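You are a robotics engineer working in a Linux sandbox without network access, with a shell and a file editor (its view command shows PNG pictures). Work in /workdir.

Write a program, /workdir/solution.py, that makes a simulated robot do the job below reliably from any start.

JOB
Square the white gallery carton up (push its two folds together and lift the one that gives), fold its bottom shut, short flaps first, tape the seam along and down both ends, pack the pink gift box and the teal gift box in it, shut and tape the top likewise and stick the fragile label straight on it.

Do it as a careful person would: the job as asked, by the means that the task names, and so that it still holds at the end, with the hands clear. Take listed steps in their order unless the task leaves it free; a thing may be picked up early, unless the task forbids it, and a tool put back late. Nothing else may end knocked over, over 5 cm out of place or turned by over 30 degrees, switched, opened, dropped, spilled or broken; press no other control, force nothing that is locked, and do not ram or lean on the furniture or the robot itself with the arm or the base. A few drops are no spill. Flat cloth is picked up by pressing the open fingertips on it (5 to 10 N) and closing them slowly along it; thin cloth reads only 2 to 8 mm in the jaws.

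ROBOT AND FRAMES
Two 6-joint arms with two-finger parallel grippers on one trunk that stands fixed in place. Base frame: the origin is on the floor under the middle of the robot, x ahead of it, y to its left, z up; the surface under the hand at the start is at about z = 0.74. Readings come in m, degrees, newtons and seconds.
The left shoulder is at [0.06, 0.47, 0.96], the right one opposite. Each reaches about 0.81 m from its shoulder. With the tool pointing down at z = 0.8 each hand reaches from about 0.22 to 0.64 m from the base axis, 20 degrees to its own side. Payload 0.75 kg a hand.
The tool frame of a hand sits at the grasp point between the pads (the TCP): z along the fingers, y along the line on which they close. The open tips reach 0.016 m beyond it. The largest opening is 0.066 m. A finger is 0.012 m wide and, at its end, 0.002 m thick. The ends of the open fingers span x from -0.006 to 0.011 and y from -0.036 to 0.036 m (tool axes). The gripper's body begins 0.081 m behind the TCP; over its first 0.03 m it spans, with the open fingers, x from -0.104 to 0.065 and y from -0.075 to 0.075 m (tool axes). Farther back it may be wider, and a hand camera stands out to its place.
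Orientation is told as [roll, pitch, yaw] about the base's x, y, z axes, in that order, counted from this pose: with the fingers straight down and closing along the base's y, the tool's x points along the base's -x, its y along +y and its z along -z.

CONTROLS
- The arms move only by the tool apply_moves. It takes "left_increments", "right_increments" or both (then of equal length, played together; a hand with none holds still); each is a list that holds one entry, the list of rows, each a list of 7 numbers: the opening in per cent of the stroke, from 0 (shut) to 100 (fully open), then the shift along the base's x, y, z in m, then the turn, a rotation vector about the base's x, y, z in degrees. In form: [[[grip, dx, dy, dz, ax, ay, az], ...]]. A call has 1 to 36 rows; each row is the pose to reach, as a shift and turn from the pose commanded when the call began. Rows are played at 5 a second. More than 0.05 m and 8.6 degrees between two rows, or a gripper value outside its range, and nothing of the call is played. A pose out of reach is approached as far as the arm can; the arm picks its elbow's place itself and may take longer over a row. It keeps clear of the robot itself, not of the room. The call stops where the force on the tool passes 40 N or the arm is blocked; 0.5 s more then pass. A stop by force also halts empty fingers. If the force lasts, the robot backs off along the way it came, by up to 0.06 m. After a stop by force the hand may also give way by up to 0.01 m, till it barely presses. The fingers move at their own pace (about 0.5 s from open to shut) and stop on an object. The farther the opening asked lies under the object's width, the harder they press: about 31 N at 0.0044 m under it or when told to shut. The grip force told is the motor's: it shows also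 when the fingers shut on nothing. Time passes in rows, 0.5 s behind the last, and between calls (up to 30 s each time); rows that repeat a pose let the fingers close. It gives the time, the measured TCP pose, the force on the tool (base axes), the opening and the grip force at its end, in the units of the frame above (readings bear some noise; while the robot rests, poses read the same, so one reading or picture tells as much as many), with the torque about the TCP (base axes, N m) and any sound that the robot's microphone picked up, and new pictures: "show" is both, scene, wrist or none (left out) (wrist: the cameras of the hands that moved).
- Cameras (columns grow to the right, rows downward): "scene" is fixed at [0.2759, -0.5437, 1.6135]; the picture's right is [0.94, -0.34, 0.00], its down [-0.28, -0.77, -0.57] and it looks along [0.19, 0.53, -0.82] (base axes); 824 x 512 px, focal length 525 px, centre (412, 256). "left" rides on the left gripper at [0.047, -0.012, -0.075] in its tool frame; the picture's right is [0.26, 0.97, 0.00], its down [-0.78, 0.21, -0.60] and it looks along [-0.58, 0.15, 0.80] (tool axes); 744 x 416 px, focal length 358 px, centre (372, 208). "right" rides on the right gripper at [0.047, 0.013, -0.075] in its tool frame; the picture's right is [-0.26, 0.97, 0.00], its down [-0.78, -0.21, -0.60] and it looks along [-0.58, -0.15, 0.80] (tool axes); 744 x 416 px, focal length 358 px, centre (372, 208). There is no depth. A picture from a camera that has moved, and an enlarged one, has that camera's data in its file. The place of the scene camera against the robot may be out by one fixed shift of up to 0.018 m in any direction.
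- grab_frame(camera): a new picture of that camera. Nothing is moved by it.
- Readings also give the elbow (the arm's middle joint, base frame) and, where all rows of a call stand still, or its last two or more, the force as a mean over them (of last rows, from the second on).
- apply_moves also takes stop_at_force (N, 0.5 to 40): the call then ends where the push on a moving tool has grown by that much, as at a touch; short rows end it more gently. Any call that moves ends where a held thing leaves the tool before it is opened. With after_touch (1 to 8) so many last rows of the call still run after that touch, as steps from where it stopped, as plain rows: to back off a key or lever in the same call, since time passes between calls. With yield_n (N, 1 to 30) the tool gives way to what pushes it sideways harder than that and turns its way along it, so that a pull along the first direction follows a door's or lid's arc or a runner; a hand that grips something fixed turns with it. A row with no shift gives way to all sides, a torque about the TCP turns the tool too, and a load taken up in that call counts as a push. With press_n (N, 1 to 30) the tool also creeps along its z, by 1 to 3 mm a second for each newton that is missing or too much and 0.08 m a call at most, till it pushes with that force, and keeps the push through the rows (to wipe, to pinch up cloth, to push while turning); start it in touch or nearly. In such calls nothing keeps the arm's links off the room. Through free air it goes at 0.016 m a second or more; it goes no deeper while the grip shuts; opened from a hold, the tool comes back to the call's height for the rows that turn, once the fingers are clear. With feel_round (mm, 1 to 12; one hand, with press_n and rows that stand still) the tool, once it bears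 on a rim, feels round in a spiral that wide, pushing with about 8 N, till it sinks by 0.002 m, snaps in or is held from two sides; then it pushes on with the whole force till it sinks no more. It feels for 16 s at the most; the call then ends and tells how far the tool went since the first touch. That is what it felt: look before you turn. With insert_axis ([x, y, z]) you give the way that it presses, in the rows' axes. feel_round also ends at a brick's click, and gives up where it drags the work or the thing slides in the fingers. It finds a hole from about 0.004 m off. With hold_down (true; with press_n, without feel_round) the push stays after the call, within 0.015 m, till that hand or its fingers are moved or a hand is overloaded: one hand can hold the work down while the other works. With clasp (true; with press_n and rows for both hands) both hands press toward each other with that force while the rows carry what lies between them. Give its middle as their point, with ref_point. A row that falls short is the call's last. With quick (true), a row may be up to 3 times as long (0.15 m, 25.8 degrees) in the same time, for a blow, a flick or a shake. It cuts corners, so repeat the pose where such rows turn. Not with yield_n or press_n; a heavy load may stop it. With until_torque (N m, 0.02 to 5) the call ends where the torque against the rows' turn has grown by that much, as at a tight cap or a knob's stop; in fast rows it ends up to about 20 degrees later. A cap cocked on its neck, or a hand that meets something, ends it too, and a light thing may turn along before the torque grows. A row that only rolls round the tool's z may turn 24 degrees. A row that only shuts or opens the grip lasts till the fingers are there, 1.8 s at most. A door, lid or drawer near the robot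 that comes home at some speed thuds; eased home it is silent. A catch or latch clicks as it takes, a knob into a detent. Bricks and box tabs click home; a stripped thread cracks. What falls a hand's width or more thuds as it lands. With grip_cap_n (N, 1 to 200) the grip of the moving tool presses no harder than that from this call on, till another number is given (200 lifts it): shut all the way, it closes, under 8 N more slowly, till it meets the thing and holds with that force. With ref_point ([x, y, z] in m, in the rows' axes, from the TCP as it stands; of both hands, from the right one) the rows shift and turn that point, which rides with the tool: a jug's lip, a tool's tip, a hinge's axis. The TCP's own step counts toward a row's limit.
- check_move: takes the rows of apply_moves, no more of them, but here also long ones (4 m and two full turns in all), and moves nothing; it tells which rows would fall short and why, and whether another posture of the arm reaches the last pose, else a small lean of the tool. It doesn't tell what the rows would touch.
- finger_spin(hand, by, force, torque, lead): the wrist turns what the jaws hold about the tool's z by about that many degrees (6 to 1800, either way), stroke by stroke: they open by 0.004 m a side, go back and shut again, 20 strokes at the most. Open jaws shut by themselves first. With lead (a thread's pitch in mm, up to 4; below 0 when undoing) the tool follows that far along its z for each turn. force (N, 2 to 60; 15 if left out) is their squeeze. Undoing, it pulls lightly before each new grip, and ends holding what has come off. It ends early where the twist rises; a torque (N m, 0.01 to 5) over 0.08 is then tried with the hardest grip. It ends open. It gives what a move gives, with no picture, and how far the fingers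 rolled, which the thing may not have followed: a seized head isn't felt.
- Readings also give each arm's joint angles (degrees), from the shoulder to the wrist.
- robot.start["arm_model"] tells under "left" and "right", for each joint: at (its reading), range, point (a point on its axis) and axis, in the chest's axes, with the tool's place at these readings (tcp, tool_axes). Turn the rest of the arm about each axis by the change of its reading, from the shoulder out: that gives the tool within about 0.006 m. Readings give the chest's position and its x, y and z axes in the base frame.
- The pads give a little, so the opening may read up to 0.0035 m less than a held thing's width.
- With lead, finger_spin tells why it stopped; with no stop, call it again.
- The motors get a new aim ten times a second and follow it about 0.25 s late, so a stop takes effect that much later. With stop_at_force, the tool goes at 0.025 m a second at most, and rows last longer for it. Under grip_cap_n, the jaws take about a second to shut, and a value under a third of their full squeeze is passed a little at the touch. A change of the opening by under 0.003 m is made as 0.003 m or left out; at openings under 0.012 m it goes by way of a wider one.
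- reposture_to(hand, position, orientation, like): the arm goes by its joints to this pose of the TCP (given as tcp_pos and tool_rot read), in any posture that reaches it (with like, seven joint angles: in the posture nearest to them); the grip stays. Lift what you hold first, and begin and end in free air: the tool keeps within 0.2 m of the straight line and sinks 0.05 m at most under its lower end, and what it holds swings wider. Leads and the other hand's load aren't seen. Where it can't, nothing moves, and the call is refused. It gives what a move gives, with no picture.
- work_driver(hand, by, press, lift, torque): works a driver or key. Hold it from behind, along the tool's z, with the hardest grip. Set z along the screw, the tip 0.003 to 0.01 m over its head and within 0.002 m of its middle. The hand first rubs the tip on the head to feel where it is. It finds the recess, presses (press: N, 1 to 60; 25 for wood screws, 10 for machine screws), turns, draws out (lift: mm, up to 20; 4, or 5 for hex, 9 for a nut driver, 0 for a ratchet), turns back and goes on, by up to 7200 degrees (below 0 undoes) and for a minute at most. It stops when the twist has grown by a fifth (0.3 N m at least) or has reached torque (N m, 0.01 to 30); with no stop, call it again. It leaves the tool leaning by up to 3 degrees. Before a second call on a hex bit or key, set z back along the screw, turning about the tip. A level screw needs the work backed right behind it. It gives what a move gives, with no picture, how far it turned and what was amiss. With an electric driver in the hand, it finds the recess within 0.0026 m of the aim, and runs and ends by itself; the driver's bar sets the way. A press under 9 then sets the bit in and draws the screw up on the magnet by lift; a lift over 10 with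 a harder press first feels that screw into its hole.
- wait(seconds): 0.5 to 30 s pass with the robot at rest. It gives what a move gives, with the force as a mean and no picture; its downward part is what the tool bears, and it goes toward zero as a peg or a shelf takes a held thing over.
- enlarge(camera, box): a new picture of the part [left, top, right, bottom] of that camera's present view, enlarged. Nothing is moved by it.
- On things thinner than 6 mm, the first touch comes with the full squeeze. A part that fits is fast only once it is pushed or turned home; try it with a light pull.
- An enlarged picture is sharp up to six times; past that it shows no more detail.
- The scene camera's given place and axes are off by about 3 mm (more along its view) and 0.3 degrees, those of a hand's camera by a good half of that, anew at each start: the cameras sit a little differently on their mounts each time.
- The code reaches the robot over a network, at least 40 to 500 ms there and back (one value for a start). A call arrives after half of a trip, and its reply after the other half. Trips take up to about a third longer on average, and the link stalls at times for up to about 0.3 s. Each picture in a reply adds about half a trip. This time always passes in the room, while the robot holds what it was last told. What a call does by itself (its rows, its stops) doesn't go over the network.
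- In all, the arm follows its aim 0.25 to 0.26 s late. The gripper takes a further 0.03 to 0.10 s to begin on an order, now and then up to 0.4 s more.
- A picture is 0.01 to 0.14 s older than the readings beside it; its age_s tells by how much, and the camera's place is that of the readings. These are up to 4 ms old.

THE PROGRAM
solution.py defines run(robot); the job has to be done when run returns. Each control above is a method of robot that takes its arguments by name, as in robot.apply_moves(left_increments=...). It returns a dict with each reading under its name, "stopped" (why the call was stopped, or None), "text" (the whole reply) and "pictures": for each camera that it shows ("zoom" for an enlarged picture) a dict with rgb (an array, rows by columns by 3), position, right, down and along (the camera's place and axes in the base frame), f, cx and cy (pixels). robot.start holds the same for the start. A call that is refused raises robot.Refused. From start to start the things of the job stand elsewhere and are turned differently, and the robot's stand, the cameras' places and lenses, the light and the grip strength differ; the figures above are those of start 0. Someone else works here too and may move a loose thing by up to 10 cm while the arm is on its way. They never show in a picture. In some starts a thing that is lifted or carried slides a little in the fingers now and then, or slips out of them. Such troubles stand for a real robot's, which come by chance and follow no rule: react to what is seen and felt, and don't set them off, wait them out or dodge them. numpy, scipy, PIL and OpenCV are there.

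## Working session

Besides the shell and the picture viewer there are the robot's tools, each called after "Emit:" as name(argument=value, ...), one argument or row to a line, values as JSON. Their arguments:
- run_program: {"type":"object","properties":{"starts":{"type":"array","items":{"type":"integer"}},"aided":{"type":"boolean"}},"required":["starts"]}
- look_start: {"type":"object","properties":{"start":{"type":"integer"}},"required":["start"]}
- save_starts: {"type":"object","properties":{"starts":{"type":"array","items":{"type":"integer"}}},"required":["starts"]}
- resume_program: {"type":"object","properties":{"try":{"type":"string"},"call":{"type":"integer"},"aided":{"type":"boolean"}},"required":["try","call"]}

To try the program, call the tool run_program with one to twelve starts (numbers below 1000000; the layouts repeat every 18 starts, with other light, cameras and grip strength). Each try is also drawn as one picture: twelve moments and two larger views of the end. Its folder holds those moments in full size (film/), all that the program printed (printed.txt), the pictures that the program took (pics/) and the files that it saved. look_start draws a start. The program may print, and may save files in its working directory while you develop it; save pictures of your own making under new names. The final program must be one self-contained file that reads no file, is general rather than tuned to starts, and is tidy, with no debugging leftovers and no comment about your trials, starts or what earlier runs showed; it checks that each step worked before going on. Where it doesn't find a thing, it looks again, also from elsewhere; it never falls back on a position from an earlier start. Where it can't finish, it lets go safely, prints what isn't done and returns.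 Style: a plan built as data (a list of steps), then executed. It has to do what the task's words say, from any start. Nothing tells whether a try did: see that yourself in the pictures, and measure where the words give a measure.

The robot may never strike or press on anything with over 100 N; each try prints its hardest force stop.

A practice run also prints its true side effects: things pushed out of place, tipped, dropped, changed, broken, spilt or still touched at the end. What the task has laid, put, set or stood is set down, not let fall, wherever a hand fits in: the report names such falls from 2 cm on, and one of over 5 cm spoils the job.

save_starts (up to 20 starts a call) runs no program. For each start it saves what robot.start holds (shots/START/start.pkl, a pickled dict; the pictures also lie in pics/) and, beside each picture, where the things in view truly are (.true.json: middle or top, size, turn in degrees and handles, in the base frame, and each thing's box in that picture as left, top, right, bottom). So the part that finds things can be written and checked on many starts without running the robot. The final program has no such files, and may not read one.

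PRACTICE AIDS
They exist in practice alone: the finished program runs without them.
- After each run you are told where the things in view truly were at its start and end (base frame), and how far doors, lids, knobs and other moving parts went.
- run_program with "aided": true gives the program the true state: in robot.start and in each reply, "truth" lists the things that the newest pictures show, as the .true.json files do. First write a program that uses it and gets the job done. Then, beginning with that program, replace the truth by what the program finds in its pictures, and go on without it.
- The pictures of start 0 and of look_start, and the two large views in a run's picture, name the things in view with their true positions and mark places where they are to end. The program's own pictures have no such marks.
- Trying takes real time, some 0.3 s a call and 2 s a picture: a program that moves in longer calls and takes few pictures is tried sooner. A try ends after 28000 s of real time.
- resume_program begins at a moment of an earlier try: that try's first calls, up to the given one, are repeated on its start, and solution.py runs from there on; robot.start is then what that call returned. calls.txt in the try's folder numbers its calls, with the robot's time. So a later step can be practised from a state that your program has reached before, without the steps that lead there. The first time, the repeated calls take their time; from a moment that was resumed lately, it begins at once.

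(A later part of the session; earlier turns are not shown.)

```bash
cd /workdir; cat src/j_hands.py src/i_eyes.py src/p_job.py
```

```text
# ---------------------------------------------------------------- handling

Held = namedtuple('Held', 'name thing grip')    # grip: the tool's frame in the thing's
Way = namedtuple('Way', 'hand path options opening ignore skip', defaults=((), 2))    # as for Mover.choose
LEAD, TRAIL = vec(0.0005, 0, 0.017), vec(0.01, 0, 0.017)    # the two corners of a finger's end
FULL_GRIP = 200


def backed(frame, distance):
    return frame - frame.R[:, 2] * distance


def touching(point, R):
    """The tool frame that has the lowest corner of its shut fingers at the point."""
    corners = [corner + Y * y for corner in (LEAD, TRAIL) for y in (-0.002, 0.002)]
    return placed(point, R, min(corners, key=lambda corner: R[2] @ corner))


class Hands(Eyes):
    """Takes hold of things and lets them go."""

    def go(self, h, path, step=0.02, **pace):
        self.move(step, **pace, **{h: path})

    def close_in(self, name, *ways):
        """Takes the hands to the beginnings of their best paths to a thing and looks again from there,
        till the thing has stayed in its place. Gives the paths' options."""
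        hands, doubted = [way.hand for way in ways], False
        for _ in range(5):
            chosen = [self.approach(h, path, offer() if callable(offer) else offer, opening, (name, *ignore), skip)
                      for h, path, offer, opening, ignore, skip in ways]
            self.settle(*hands, tries=1)
            if not self.glance(name, *hands) and not doubted:
                doubted = self.see(name)
                continue
            starts = {way.hand: way.path(*option)[0] for way, option in zip(ways, chosen)}
            if all(starts[h].near(self.aim(h), 0.015, 8) for h in hands):
                self.move(0.02, **starts)
                self.settle(*hands)
                return chosen
        raise Trouble(f'the {name} does not stay in its place')

    def take(self, h, name, widths, force=FULL_GRIP):
        """Shuts the fingers on a thing, which has to read between these widths."""
        self.go(h, 0.0, hold=3 if force == FULL_GRIP else 5, options={'grip_cap_n': force})
        if not widths[0] <= self.width(h) <= widths[1]:
            raise Trouble(f'the {name} is not properly in the {h} hand')
        thing = self.things.pop(name)
        self.hold(h, name, thing, thing.frame.inverse() @ self.aim(h))

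    def hold(self, h, name, thing, grip):
        self.held[h], self.loads[h] = Held(name, thing, grip), thing.own_shape().at(grip.inverse())

    def carried(self, h):
        """The thing in this hand, where it is now."""
        return self.held[h].thing.at(self.aim(h) @ self.held[h].grip.inverse())

    def see_held(self, h, play, cameras, swings=(0,)):
        """Measures how a thing sits in the hand, and tells whether it was seen there.
        Play is how far it may have shifted and turned, in tool axes; it may also have swung about the pads."""
        name, thing, grip = self.held[h]
        points, pose = self.carried(h).edges()[0], self.pose(h)
        views = [self.picture(camera, name, points) for camera in cameras]
        fits = []
        for swing in swings:
            fits.append(Fit(lambda p: thing.at(pose @ Frame(p[:3], spin(p[3:] + Y * swing)) @ grip.inverse()),
                            play, views))
            if fits[-1].borne > SURE:
                break
        fit = max(fits, key=lambda fit: fit.borne)
        if fit.borne > 0.45:
            self.hold(h, name, thing, fit.thing.frame.inverse() @ pose)
        return fit.borne > 0.45

    def release(self, h, opening, place=None):
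        """Opens the fingers; the thing is then expected at this place, or on the table under the hand."""
        thing = self.carried(h)
        self.things[self.held.pop(h).name] = thing.at(place) if place else thing.on_table()
        self.loads[h] = None
        self.go(h, opening, hold=2)

    def put_down(self, h, place):
        def setting_it_down():
            return [frame + Z * 0.05, frame]

        frame = place @ self.held[h].grip
        self.approach(h, setting_it_down, [()], None, ('table',))
        self.go(h, frame + Z * 0.002, 0.008, hold=2)
        self.release(h, STROKE, place)
        self.go(h, backed(frame, 0.07))

    def tip_height(self, h):
        """How far the shut fingers end above the table."""
        pose = self.pose(h)
        return pose.p[2] - touching(Z * TABLE_TOP, pose.R).p[2]

    def press(self, h, frame, force):
        self.go(h, self.pressing(h, frame, force), 0.005, hold=1)

    def feel_down(self, h, frame):
        """Goes down to the frame in short steps, and no farther than to a firm touch; a folded arm is stiff."""
        start = self.aim(h)
        for t in np.linspace(0.4, 1, 7):
            self.go(h, start.toward(frame, t), 0.004, hold=1)
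            if self.force(h)[2] > 16:
                return

    def lift_off(self, h, height=0.05):
        """Takes a pressing hand straight up from where it truly is."""
        frame = self.pose(h)
        self.go(h, [frame + Z * 0.005, frame + Z * height], 0.01)

    def withdraw(self, h):
        """Gets the hand clear of whatever it is near, and takes it to its place of rest."""
        now, tool, around = self.pose(h), self.tool(h), self.surroundings(h)
        if self.own_boxes(h, self.q(h)[None]).gaps(around)[0] < 0.008:
            back, best = -now.R[:, 2], (-np.inf, None)
            for way in (back, Z, unit(back + Z), unit(back * vec(1, 1, 0) + Z * 0.1)):
                frames = [now + way * distance for distance in np.linspace(0, 0.1, 11)]
                try:
                    q = self.arms[h].follow(frames, self.q(h))
                except Trouble:
                    continue
                clearance = arm_boxes(self.arms[h], q, tool).gaps(around, 0.01).sum()
                best = max(best, (clearance, frames), key=lambda b: b[0])
            if best[1]:
                self.go(h, [now, best[1][-1]], 0.012)
        self.rest(h)
# ----------------------------------------------------------------- looking

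RESTS = [vec(waist, lean, elbow, 0, 180 - lean - elbow, 0) for lean, elbow in ((-15, 125), (-25, 105))
         for waist in range(-50, 71, 20)]
ERROR_SPREAD = np.r_[[1, 1, 1, 3, 3, 4], [4] * 3, [2] * 3, [0.2] * 3]
SCENE_SPREAD = np.r_[[10] * 3, [0.4] * 3]
TABLE_GRID = grid((0.244, 0.72), (-0.74, 0.44), 0.008)
SEARCH_SPOTS = [('right', (0.47, -0.5)), ('left', (0.47, 0.2)), ('right', (0.47, -0.2)), ('left', (0.47, 0)),
                ('right', (0.33, -0.55)), ('right', (0.56, -0.6)), ('right', (0.35, -0.35))]
NEARBY = grid((-0.12, 0.12), (-0.12, 0.12), 0.008)


def looking(h, point, yaw, pitch, roll, distance):
    """The tool frame from which the hand's camera sees the point clear of the fingers."""
    gaze = unit(vec(-0.66, 0.1 if h == 'left' else -0.1, 0.75))
    return placed(point, aimed(yaw, pitch, roll), CAMERA_PLACE[h] + distance * gaze)


class Eyes(Mover):
    """Takes pictures, and keeps the things' places and the robot's own errors up to date."""

    def __init__(self, robot):
        super().__init__(robot)
        self.held = {}     # hand: what it holds
        self.casts = {}    # each camera's colour cast
        self.overview = None    # a whole picture of the scene camera
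        self.views = []         # those of the last glance

    def own_boxes(self, h, q=None):
        return arm_boxes(self.arms[h], self.q(h) if q is None else q, self.tool(h))

    def picture(self, camera, name=None, points=None):
        """A view for finding the named thing; the scene camera's is enlarged round the points."""
        picture = None
        if camera == 'scene' and points is not None:
            pixels, size = self.overview.project(points), np.array(self.overview.rgb.shape[1::-1])
            middle, half = (pixels.min(0) + pixels.max(0)) / 2, np.ptp(pixels, axis=0) / 2 + 0.05 * self.overview.f
            half = np.minimum(max(half / size) * size, size / 2)
            middle = np.clip(middle, half, size - half)
            box = np.r_[middle - half, middle + half].astype(int).tolist()
            picture = self.call('enlarge', camera='scene', box=box)['pictures']['zoom']
        view = self.view(camera, picture)
        view.arms = Boxes.join([finger_boxes(self.width(h)).at(self.pose(h)) if h == camera else
                                arm_boxes(self.arms[h], self.q(h), hand_boxes(self.width(h))).grown(0.003)
                                for h in HANDS])
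        view.blockers = Boxes.join([view.arms] + [thing.boxes() for other_name, thing in self.things.items()
                                                  if other_name not in (name, 'clutter')]
                                   + [load.at(self.pose(h)) for h, load in self.loads.items()
                                      if load is not None and self.held[h].name != name])
        view.cast = self.casts.get(camera, np.zeros(3))
        return view

    def clear_view(self, points, hands=HANDS):
        """Takes out of the scene camera's way whichever of these arms hides the points."""
        points = points[::max(1, len(points) // 150)]
        for h in hands:
            def hidden(q):
                return self.own_boxes(h, q).grown(0.01).hide(self.overview.frame.p, points).mean()
            if hidden(self.goal[h]) > 0.06:
                self.rest(h, hidden)

    def rest(self, h, cost=lambda q: 0):
        rests = np.array(RESTS)
        free = rests[arm_boxes(self.arms[h], rests, self.tool(h)).gaps(self.surroundings(h), 0.04) > 0.03]
        if not len(free):
            raise Trouble(f'there is no place for the {h} arm to wait')
        self.travel(h, min(free, key=lambda q: cost(q) + abs(q[0] - min(self.goal[h][0], 10)) / 3000))

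    def lookouts(self, h, point, distances, facing, within):
        """Joint angles from which the hand's camera sees the point from about this side, the handiest first."""
        def a_look(*option):
            return [looking(h, point, *option)]

        options = [(yaw, pitch, roll, distance) for distance in distances for roll in (0, 60, -60, 120, -120, 180)
                   for pitch in (0, -20, 25, 50) for yaw in range(-90, 91, 30)]
        options = [o for o in options if unit(a_look(*o)[0](CAMERA_PLACE[h]) - point) @ facing >= cosd(within)]
        ranking = self.choose(h, a_look, options, skip=0)
        return [q[0] for score, _, q in ranking if score > 0.6 * ranking[0][0]]

    def point_camera(self, h, point, distance, facing=Z, within=45):
        opening = STROKE if self.loads[h] is None else None
        self.travel(h, self.lookouts(h, point, [distance], facing, within)[0], opening)
        self.call('wait', seconds=0.5)

    def look(self, h, name, *where):
        self.point_camera(h, *where)
        return self.picture(h, name)

    def survey(self, name, first):
        """Views of the table for finding a thing: this one, then those of the hands from spot after spot."""
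        yield first
        for h, spot in SEARCH_SPOTS:
            view = self.look(h, name, vec(*spot, TABLE_TOP), 0.36)
            self.rest(h)
            yield view

    def sight(self, view, carton, spread, reaches):
        """The outline of the flat carton in a view whose camera may be out by this much, or None."""
        middle = carton.frame.p + grid((-0.08, 0.08), (-0.12, 0.12), 0.01)
        middle = middle[view.shows(middle)]
        if len(middle) < 30:
            return None
        view.cast = view.cast + np.median(view.tint(view.project(middle)[None])[0], 0) * vec(0, 1, 1)
        fit = Fit(lambda p: carton.at(carton.frame.turned(spin(p[:3]), view.frame.p) + p[3:]),
                  np.repeat(spread, 3), [view], reaches)
        return fit.outlines[0] if fit.borne > SURE else None

    def adjust(self, carton, outlines):
        """Finds the errors of arms and cameras, and the carton's place, that explain its outlines."""
        spread = np.r_[ERROR_SPREAD, ERROR_SPREAD, SCENE_SPREAD, 0.02, 0.02, 3]
        points = carton.frame.local(carton.edges()[0])

        def parts(x):
            x = x * spread
            return {'left': x[:15], 'right': x[15:30], None: x[30:36]}, carton.moved(*x[36:])

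        def misses(x):
            errors, moved = parts(x)
            offsets = [o.offsets(moved.frame(points), o.view.camera(errors[o.view.arm and o.view.arm.name]))[o.sharp]
                       * np.sqrt(20 / o.sharp.sum()) / 0.0004 for o in outlines]
            return np.concatenate(offsets + [x])

        solution = least_squares(misses, np.zeros(len(spread)), loss='soft_l1', f_scale=3)
        errors, moved = parts(solution.x)
        for h in HANDS:
            self.arms[h].errors = errors[h]
        self.scene_errors = errors[None]
        self.overview.frame = self.overview.camera(self.scene_errors)
        return moved

    def calibrate(self):
        """Looks at the flat carton from all sides with all cameras. Tells whether it lay still meanwhile."""
        carton, outlines = self.things['carton'], []

        def from_above():
            self.clear_view(carton.edges()[0])
            view = self.picture('scene', 'carton', carton.edges()[0])
            return self.sight(view, carton, (0.4, 0.012), (0.03, 0.012, 0.005))

        first = from_above()
        for h in HANDS:
            point = carton.frame.p + Y * 0.05 * self.arms[h].side
            postures = np.array(self.lookouts(h, point, (0.3, 0.23, 0.38), Z, 58))
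            visited, good = [], []
            while len(good) < 6 and len(visited) < 12:
                apart = np.min([np.linalg.norm((postures - q) * vec(2, 1.5, 1.5, 1, 1.5, 0.8), axis=1)
                                for q in visited], axis=0) if visited else -np.arange(len(postures))
                visited.append(postures[np.argmax(apart)])
                self.travel(h, visited[-1], STROKE)
                self.call('wait', seconds=0.6)
                outline = self.sight(self.picture(h, 'carton'), carton, (4, 0.008), (0.07, 0.03, 0.012, 0.005, 0.003))
                if outline is not None:
                    good.append(outline)
            if len(good) < 5:
                return False
            self.casts[h] = np.median([o.view.cast for o in good], 0)
            outlines += good
            self.rest(h)
        last = from_above()
        if first is None or last is None:
            return False
        _, i, j = np.intersect1d(first.index, last.index, return_indices=True)
        if np.median(np.linalg.norm(first.points[i] - last.points[j], axis=1)) > 0.004:
            return False
        self.casts['scene'] = last.view.cast
        self.things['carton'] = self.adjust(carton, outlines + [first, last])
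        return True

    def find_flat_carton(self):
        """The bare wood gives each view's colour cast. The leaflet board is the next white thing behind the carton."""
        table = grid((0.3, 0.7), (-0.45, 0.35), 0.02) + Z * TABLE_TOP
        self.clear_view(table)
        scene = self.picture('scene', 'carton')
        for view in self.survey('carton', scene):
            wood = np.median(view.tint(view.project(table[view.shows(table)])[None])[0], 0)
            view.cast = view.cast + (wood - vec(0, 0.33, 0.04)) * vec(0, 1, 1)
            guesses = locate([flat_carton().moved(0, 0, turn) for turn in range(-30, 31, 6)], [view], TABLE_GRID, 2)
            fit = max((Fit(lambda p: guess.moved(*p), Thing.spread, [view]) for guess in guesses),
                      key=lambda fit: fit.merit, default=None)
            if fit is not None and fit.borne > 0.5:
                break
        else:
            raise Trouble('the flat carton was not found')
        self.things['carton'], self.casts['scene'] = fit.thing, scene.cast
        x, y, _ = fit.thing.frame.p
        behind = np.arange(x + 0.15, 0.95, 0.005)
        strips = np.stack(np.broadcast_arrays(behind[:, None], y + np.linspace(-0.2, 0.2, 41), TABLE_TOP), -1)
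        white = scene.likeness('white', scene.project(strips)).mean(1) > 0.25
        foot = behind[np.argmax(np.r_[white[:-1], True])]
        self.things.setdefault('board', Thing(Frame(vec(foot, 0, TABLE_TOP)), BOARD_SHAPE))

    def match(self, thing, views):
        """The best fit of the thing at its known place or, failing that, anywhere near it."""
        fit = Fit(thing.varied, thing.spread, views)
        if fit.sure() and fit.borne > 0.88:
            return fit
        for form in thing.forms():
            guesses = locate([form.moved(0, 0, turn) for turn in range(-40, 41, 8)], views, NEARBY, 3)
            rival = best_fit(guesses, views)
            if rival and rival.merit > fit.merit + 0.05:
                fit = rival
            if fit.sure() and fit.borne > 0.85:
                break
        return fit

    def adopt(self, name, views):
        fit = self.match(self.things[name], views)
        if fit.sure():
            self.things[name] = fit.thing
        return fit.sure()

    def glance(self, name, *hands):
        """Tells whether the thing is found with the scene camera and those of these hands, which stay put."""
        points, cameras = self.things[name].edges()[0], hands
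        if self.overview.within(self.overview.project(points)).mean() > 0.5:
            self.clear_view(points, [h for h in HANDS if h not in hands])
            cameras = 'scene', *hands
        self.views = [self.picture(camera, name, points) for camera in cameras]
        return bool(cameras) and self.adopt(name, self.views)

    def inspect(self, name):
        """Tells whether the thing is found with the camera of the nearer hand that is free."""
        middle = self.things[name].edges()[0].mean(0)
        for h in sorted(set(HANDS) - set(self.held), key=lambda h: self.arms[h].side * (-0.1 - middle[1])):
            with contextlib.suppress(NoPosture):
                view = self.look(h, name, middle, 0.33)
                self.rest(h)
                return self.adopt(name, [view])
        return False

    def see(self, name):
        """Finds a thing anew: with the arms out of the way, else from a hand, else all over the table."""
        if not self.glance(name) and not self.inspect(name):
            self.search(name, self.things[name])
        return self.things[name]

    def search(self, name, thing):
        """Looks for a thing all over the table, with the scene camera and then with those of the hands.
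        A find that is not plain has to be borne out by a second look."""
        table, known = TABLE_GRID + Z * TABLE_TOP, dict(self.things)
        turns = range(-thing.period // 2, thing.period // 2, 10)
        guesses = [form.moved(0, 0, turn) for form in thing.forms() for turn in turns]
        guesses = [guess.at(guess.frame - guess.frame.p * vec(1, 1, 0)) for guess in guesses]
        self.clear_view(table)
        for view in self.survey(name, self.picture('scene', name, table)):
            fits = [Fit(guess.varied, guess.spread, [view]) for guess in locate(guesses, [view], TABLE_GRID)]
            fits = [fit for fit in fits if fit.sure() and self.room(name, [fit.thing.frame], fit.thing) > -0.015]
            for fit in sorted(fits, key=lambda fit: -fit.merit):
                self.things[name] = fit.thing
                if fit.borne > 0.96 and view.shows(fit.thing.edges()[0]).mean() > 0.8 or self.inspect(name):
                    return
                self.things = dict(known)
        raise Trouble(f'the {name} was not found')


# ------------------------------------------------------------------ the job

FAULTS = Trouble, LookupError, ValueError    # after any of these, the hands are cleared and the step is taken up again


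class Job(Packing):
    """Works through the steps, and clears up after those that go wrong."""

    def __init__(self, robot):
        super().__init__(robot)
        self.calibrated = False
        self.things['clutter'] = Thing(Frame(Z * TABLE_TOP), CLUTTER_SHAPE)

    def is_calibrated(self):
        return self.calibrated

    def get_bearings(self):
        self.overview = self.view('scene', self.robot.start['pictures']['scene'])
        self.find_flat_carton()
        self.calibrated = self.calibrate()

    def all_found(self):
        return 'clutter' not in self.things

    def find_things(self):
        wanted = {'gun': Gun(Frame(Z * 0)).on_table(),
                  **{name: Gift(Frame(Z * TABLE_TOP), name.split()[0]) for name in GIFTS},
                  'feeder': Feeder(Frame(Z * 0)).on_table()}
        for name, thing in wanted.items():
            if name not in self.things:
                self.search(name, thing)
        del self.things['clutter']

    def recover(self, trouble=None):
        """Gets the hands clear and sets down what they hold, except the label while there is hope for it."""
        had_gun = 'gun' not in self.things and self.all_found()
        for h in HANDS:
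            if h in self.held and isinstance(trouble, Slipped):
                self.release(h, self.opening[h])
            elif h in self.held and self.held[h].name == 'carton':
                self.go(h, self.aim(h) - Z * (self.carried(h).boxes().lowest() - TABLE_TOP), 0.008)
                self.release(h, 0.03)
        for h in ('right', 'left') * 2:
            with contextlib.suppress(Trouble):
                self.withdraw(h)
        for h, held in list(self.held.items()):
            if held.name == 'gun':
                self.lay_gun(held.thing.frame)
            elif held.name != 'label' or trouble is None:
                self.put_down(h, held.thing.frame)
            self.rest(h)
        if had_gun:
            self.things['gun'].tumbled = True
            self.see('gun')

    def achieve(self, step):
        """Checks, acts and checks again, till the step's aim is met or its attempts are used up."""
        for attempt in range(step.attempts + 1):
            try:
                if step.check(self, *step.arguments):
                    return True
                if attempt < step.attempts:
                    step.act(self, *step.arguments)
                    for h in HANDS:
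                        self.withdraw(h)
            except FAULTS as trouble:
                print(f'{step.what}: {trouble}')
                with contextlib.suppress(*FAULTS):
                    self.recover(trouble)
        return False


Step = namedtuple('Step', 'what check act arguments attempts', defaults=((), 4))


def shutting(end):
    return [Step(f'stand the carton with its {end} up', Job.stands, Job.stand, (end, FOLDING_PLACE), 6),
            Step(f'fold the short flaps of the {end}', Job.short_flaps_shut, Job.fold_short_flaps, (), 6),
            Step(f'fold the long flaps of the {end}', Job.long_flaps_folded, Job.fold_long_flaps, (), 6),
            Step(f'tape the {end}', Job.is_taped, Job.tape, (), 6)]


PLAN = [Step('find the carton and calibrate on it', Job.is_calibrated, Job.get_bearings),
        Step('find the other things', Job.all_found, Job.find_things),
        Step('square the carton up', Job.is_square, Job.square_up, (), 10),
        *shutting('bottom'),
        Step('turn the carton over', Job.stands, Job.stand, ('top', FILLING_PLACE), 8),
        *[Step(f'pack the {name}', Job.is_packed, Job.pack, (name,), 12) for name in GIFTS],
        *shutting('top'),
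        Step('put the gun back', Job.gun_is_home, Job.return_gun),
        Step('lay the label on', Job.is_labelled, Job.lay_label),
        Step('press the label down', Job.label_is_fast, Job.dab_label)]


def run(robot):
    job = Job(robot)
    for i, step in enumerate(PLAN):
        if not job.achieve(step):
            with contextlib.suppress(*FAULTS):
                job.recover()
            print('Not done: ' + '; '.join(later.what for later in PLAN[i:]))
            return
    print('The carton is packed, taped and labelled.')
```

```bash
cd /workdir; cat dev/mk dev/plan.py dev/sum dev/log; cat dev/mont.py; wc src/*; ls dev
```

```text
#!/bin/bash
# mk file [settings...] : builds solution.py with the dev layer; e.g. mk dev/plan.py "RESUME=('078',120)" UNTIL=5
cd /workdir; cat src/[a-y]_*.py dev/dev3.py $1 > solution.py; shift
for a in "$@"; do echo "$a" >> solution.py; done
python3 -m py_compile solution.py && echo built
def experiment(g):
    g.troubles=0
    for i,step in enumerate(PLAN):
        if i<getattr(g,'step',0): continue
        if i>=globals().get('UNTIL',99): break
        g.step=i
        def check(g,*a,step=step):
            g.save(); print(f"== {i} {step.what} @{g.n} t{g.reading['time']:.1f}"); return getattr(g,step.check.__name__)(*a)
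        if not g.achieve(step._replace(check=check,act=getattr(Dev,step.act.__name__))): print('FAILED'); return
        g.step=i+1
    print('finished',g.reading['time'])
#!/usr/bin/env python3
"sum first [last] [most lines]: one short account per try"
import sys,glob,re,subprocess,itertools
a=int(sys.argv[1]); b=int(sys.argv[2]) if len(sys.argv)>2 else 999; most=int(sys.argv[3]) if len(sys.argv)>3 else 14
for d in sorted(glob.glob('/workdir/runs/*')):
    k=d.split('/')[-1]
    if not a<=int(k[:3])<=b: continue
    L=subprocess.run(['/workdir/dev/log',k,'5000','150'],capture_output=True,text=True).stdout.split('\n')
    steps=[re.match(r'== (\d+) .*@(\d+)',l).groups() for l in L if re.match(r'== \d',l)]
    print(L[0],' '.join(f"{s}@{','.join(x[1] for x in g)}" for s,g in itertools.groupby(steps,lambda x:x[0])))
    out=[]
    for l in L[1:]:
        m=re.search(r'[| ]d\[([^\]]*)\]',l); far=m and max(abs(int(x)) for x in m.group(1).split())>9
        if l.startswith('  see') or l.startswith('  fold') or l.startswith('  search'):
            if far: out.append(l)
        elif l and not re.match(r'==|   \d+ [lr] |  gun |resumed|gauge|share|ledge|tape (scene|right)|tape left #{18}|end call',l) and not re.search(r"heard: (rip|snap|, )+'",l): out.append(l)
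    if len(out)>most: out=out[:most-4]+[f'   ... {len(out)-most} more']+out[-4:]
    for l in out: print(l[:330])
#!/usr/bin/env python3
"log [run] [tail lines] [width]; '@n' is turned into the number to resume at"
import sys,glob,re,os
r=sys.argv[1] if len(sys.argv)>1 and sys.argv[1]!='-' else sorted(os.listdir('/workdir/runs'))[-1].split('_')[0]
n=int(sys.argv[2]) if len(sys.argv)>2 else 200; w=int(sys.argv[3]) if len(sys.argv)>3 else 220
for d in sorted(glob.glob(f'/workdir/runs/{r}'+('' if '_' in r else '*'))):
    print('####',d.split('/')[-1])
    calls=[(int(l.split()[0]),float(l.split()[1])) for l in open(d+'/calls.txt') if l.split()[0].isdigit()] if os.path.exists(d+'/calls.txt') else []
    f=d+'/log.txt' if os.path.exists(d+'/log.txt') else d+'/printed.txt'
    for l in open(f).read().split('\n')[-n-1:-1]:
        m=re.search(r'@(\d+) t([\d.]+)',l)
        if m and calls: l=l.replace(m.group(0),f'@{min(calls,key=lambda c:abs(c[1]-float(m.group(2))))[0]} t{m.group(2)}')
        if l.startswith('  TEXT'): l=re.sub(r'approached as far as the arm can|hand out of reach, ','',l)
        print(l[:w if 'TROUBLE' not in l else 900])
import sys
from PIL import Image, ImageDraw
def mont(files,out,cols=2,scale=1.0):
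    ims=[Image.open(f).convert('RGB') for f in files]
    w=max(i.width for i in ims); h=max(i.height for i in ims)
    w=int(w*scale);h=int(h*scale)
    rows=(len(ims)+cols-1)//cols
    M=Image.new('RGB',(w*cols,h*rows))
    for k,(i,f) in enumerate(zip(ims,files)):
        i=i.resize((int(i.width*scale),int(i.height*scale)),Image.LANCZOS)
        d=ImageDraw.Draw(i); d.rectangle([0,0,130,12],fill=(0,0,0)); d.text((2,0),f.split('/')[-1],fill=(255,255,0))
        M.paste(i,((k%cols)*w,(k//cols)*h))
    M.save(out)
if __name__=='__main__':
    mont(sys.argv[4:],sys.argv[1],int(sys.argv[2]),float(sys.argv[3]))
   156    538   4120 src/a_geom.py
   111    748   5232 src/b_arm.py
    83    452   4115 src/c_view.py
   201   1201  10720 src/d_rig.py
   177   1090   8784 src/e_space.py
    87    514   4556 src/f_mover.py
   279   1692  13193 src/g_things.py
   173   1064   9174 src/h_sight.py
   253   1479  13476 src/i_eyes.py
   128    713   5982 src/j_hands.py
   142    872   7973 src/k_square.py
   130    709   6475 src/l_turn.py
   145    857   7544 src/m_fold.py
   300   1873  16132 src/n_tape.py
   313   1777  15673 src/o_pack.py
   105    414   4378 src/p_job.py
  2783  15993 137527 total
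cal1.py
cal2.py
cal3.py
dev3.py
devrig.py
dry.py
drytape.py
ed.py
evalc.py
evalg.py
final
grid.py
kin.py
last
layouts.pkl
lib.py
log
mc.py
mk
mklay.py
mont.py
old
ov.py
ovl.py
plan.py
q1.py
q2.py
q3.py
resume.txt
rig.py
see
sounds
sum
t.py
t2.py
t3.py
t4.py
t5.py
t6.py
t7.py
tr.py
x1.py
x2.py
x3.py
x4.py
x5.py
x6.py
x7.py
x8.py
x9.py
```

```bash
cd /workdir; P=runs/163_start150/pics; python3 dev/mont.py /tmp/m150.png 3 0.7 $P/368_zoom.png $P/369_right.png $P/373_right.png $P/379_right.png $P/392_right.png $P/397_right.png $P/403_right.png $P/410_right.png $P/415_right.png $P/420_right.png $P/423_right.png $P/434_right.png
```

```text
(no output)
```

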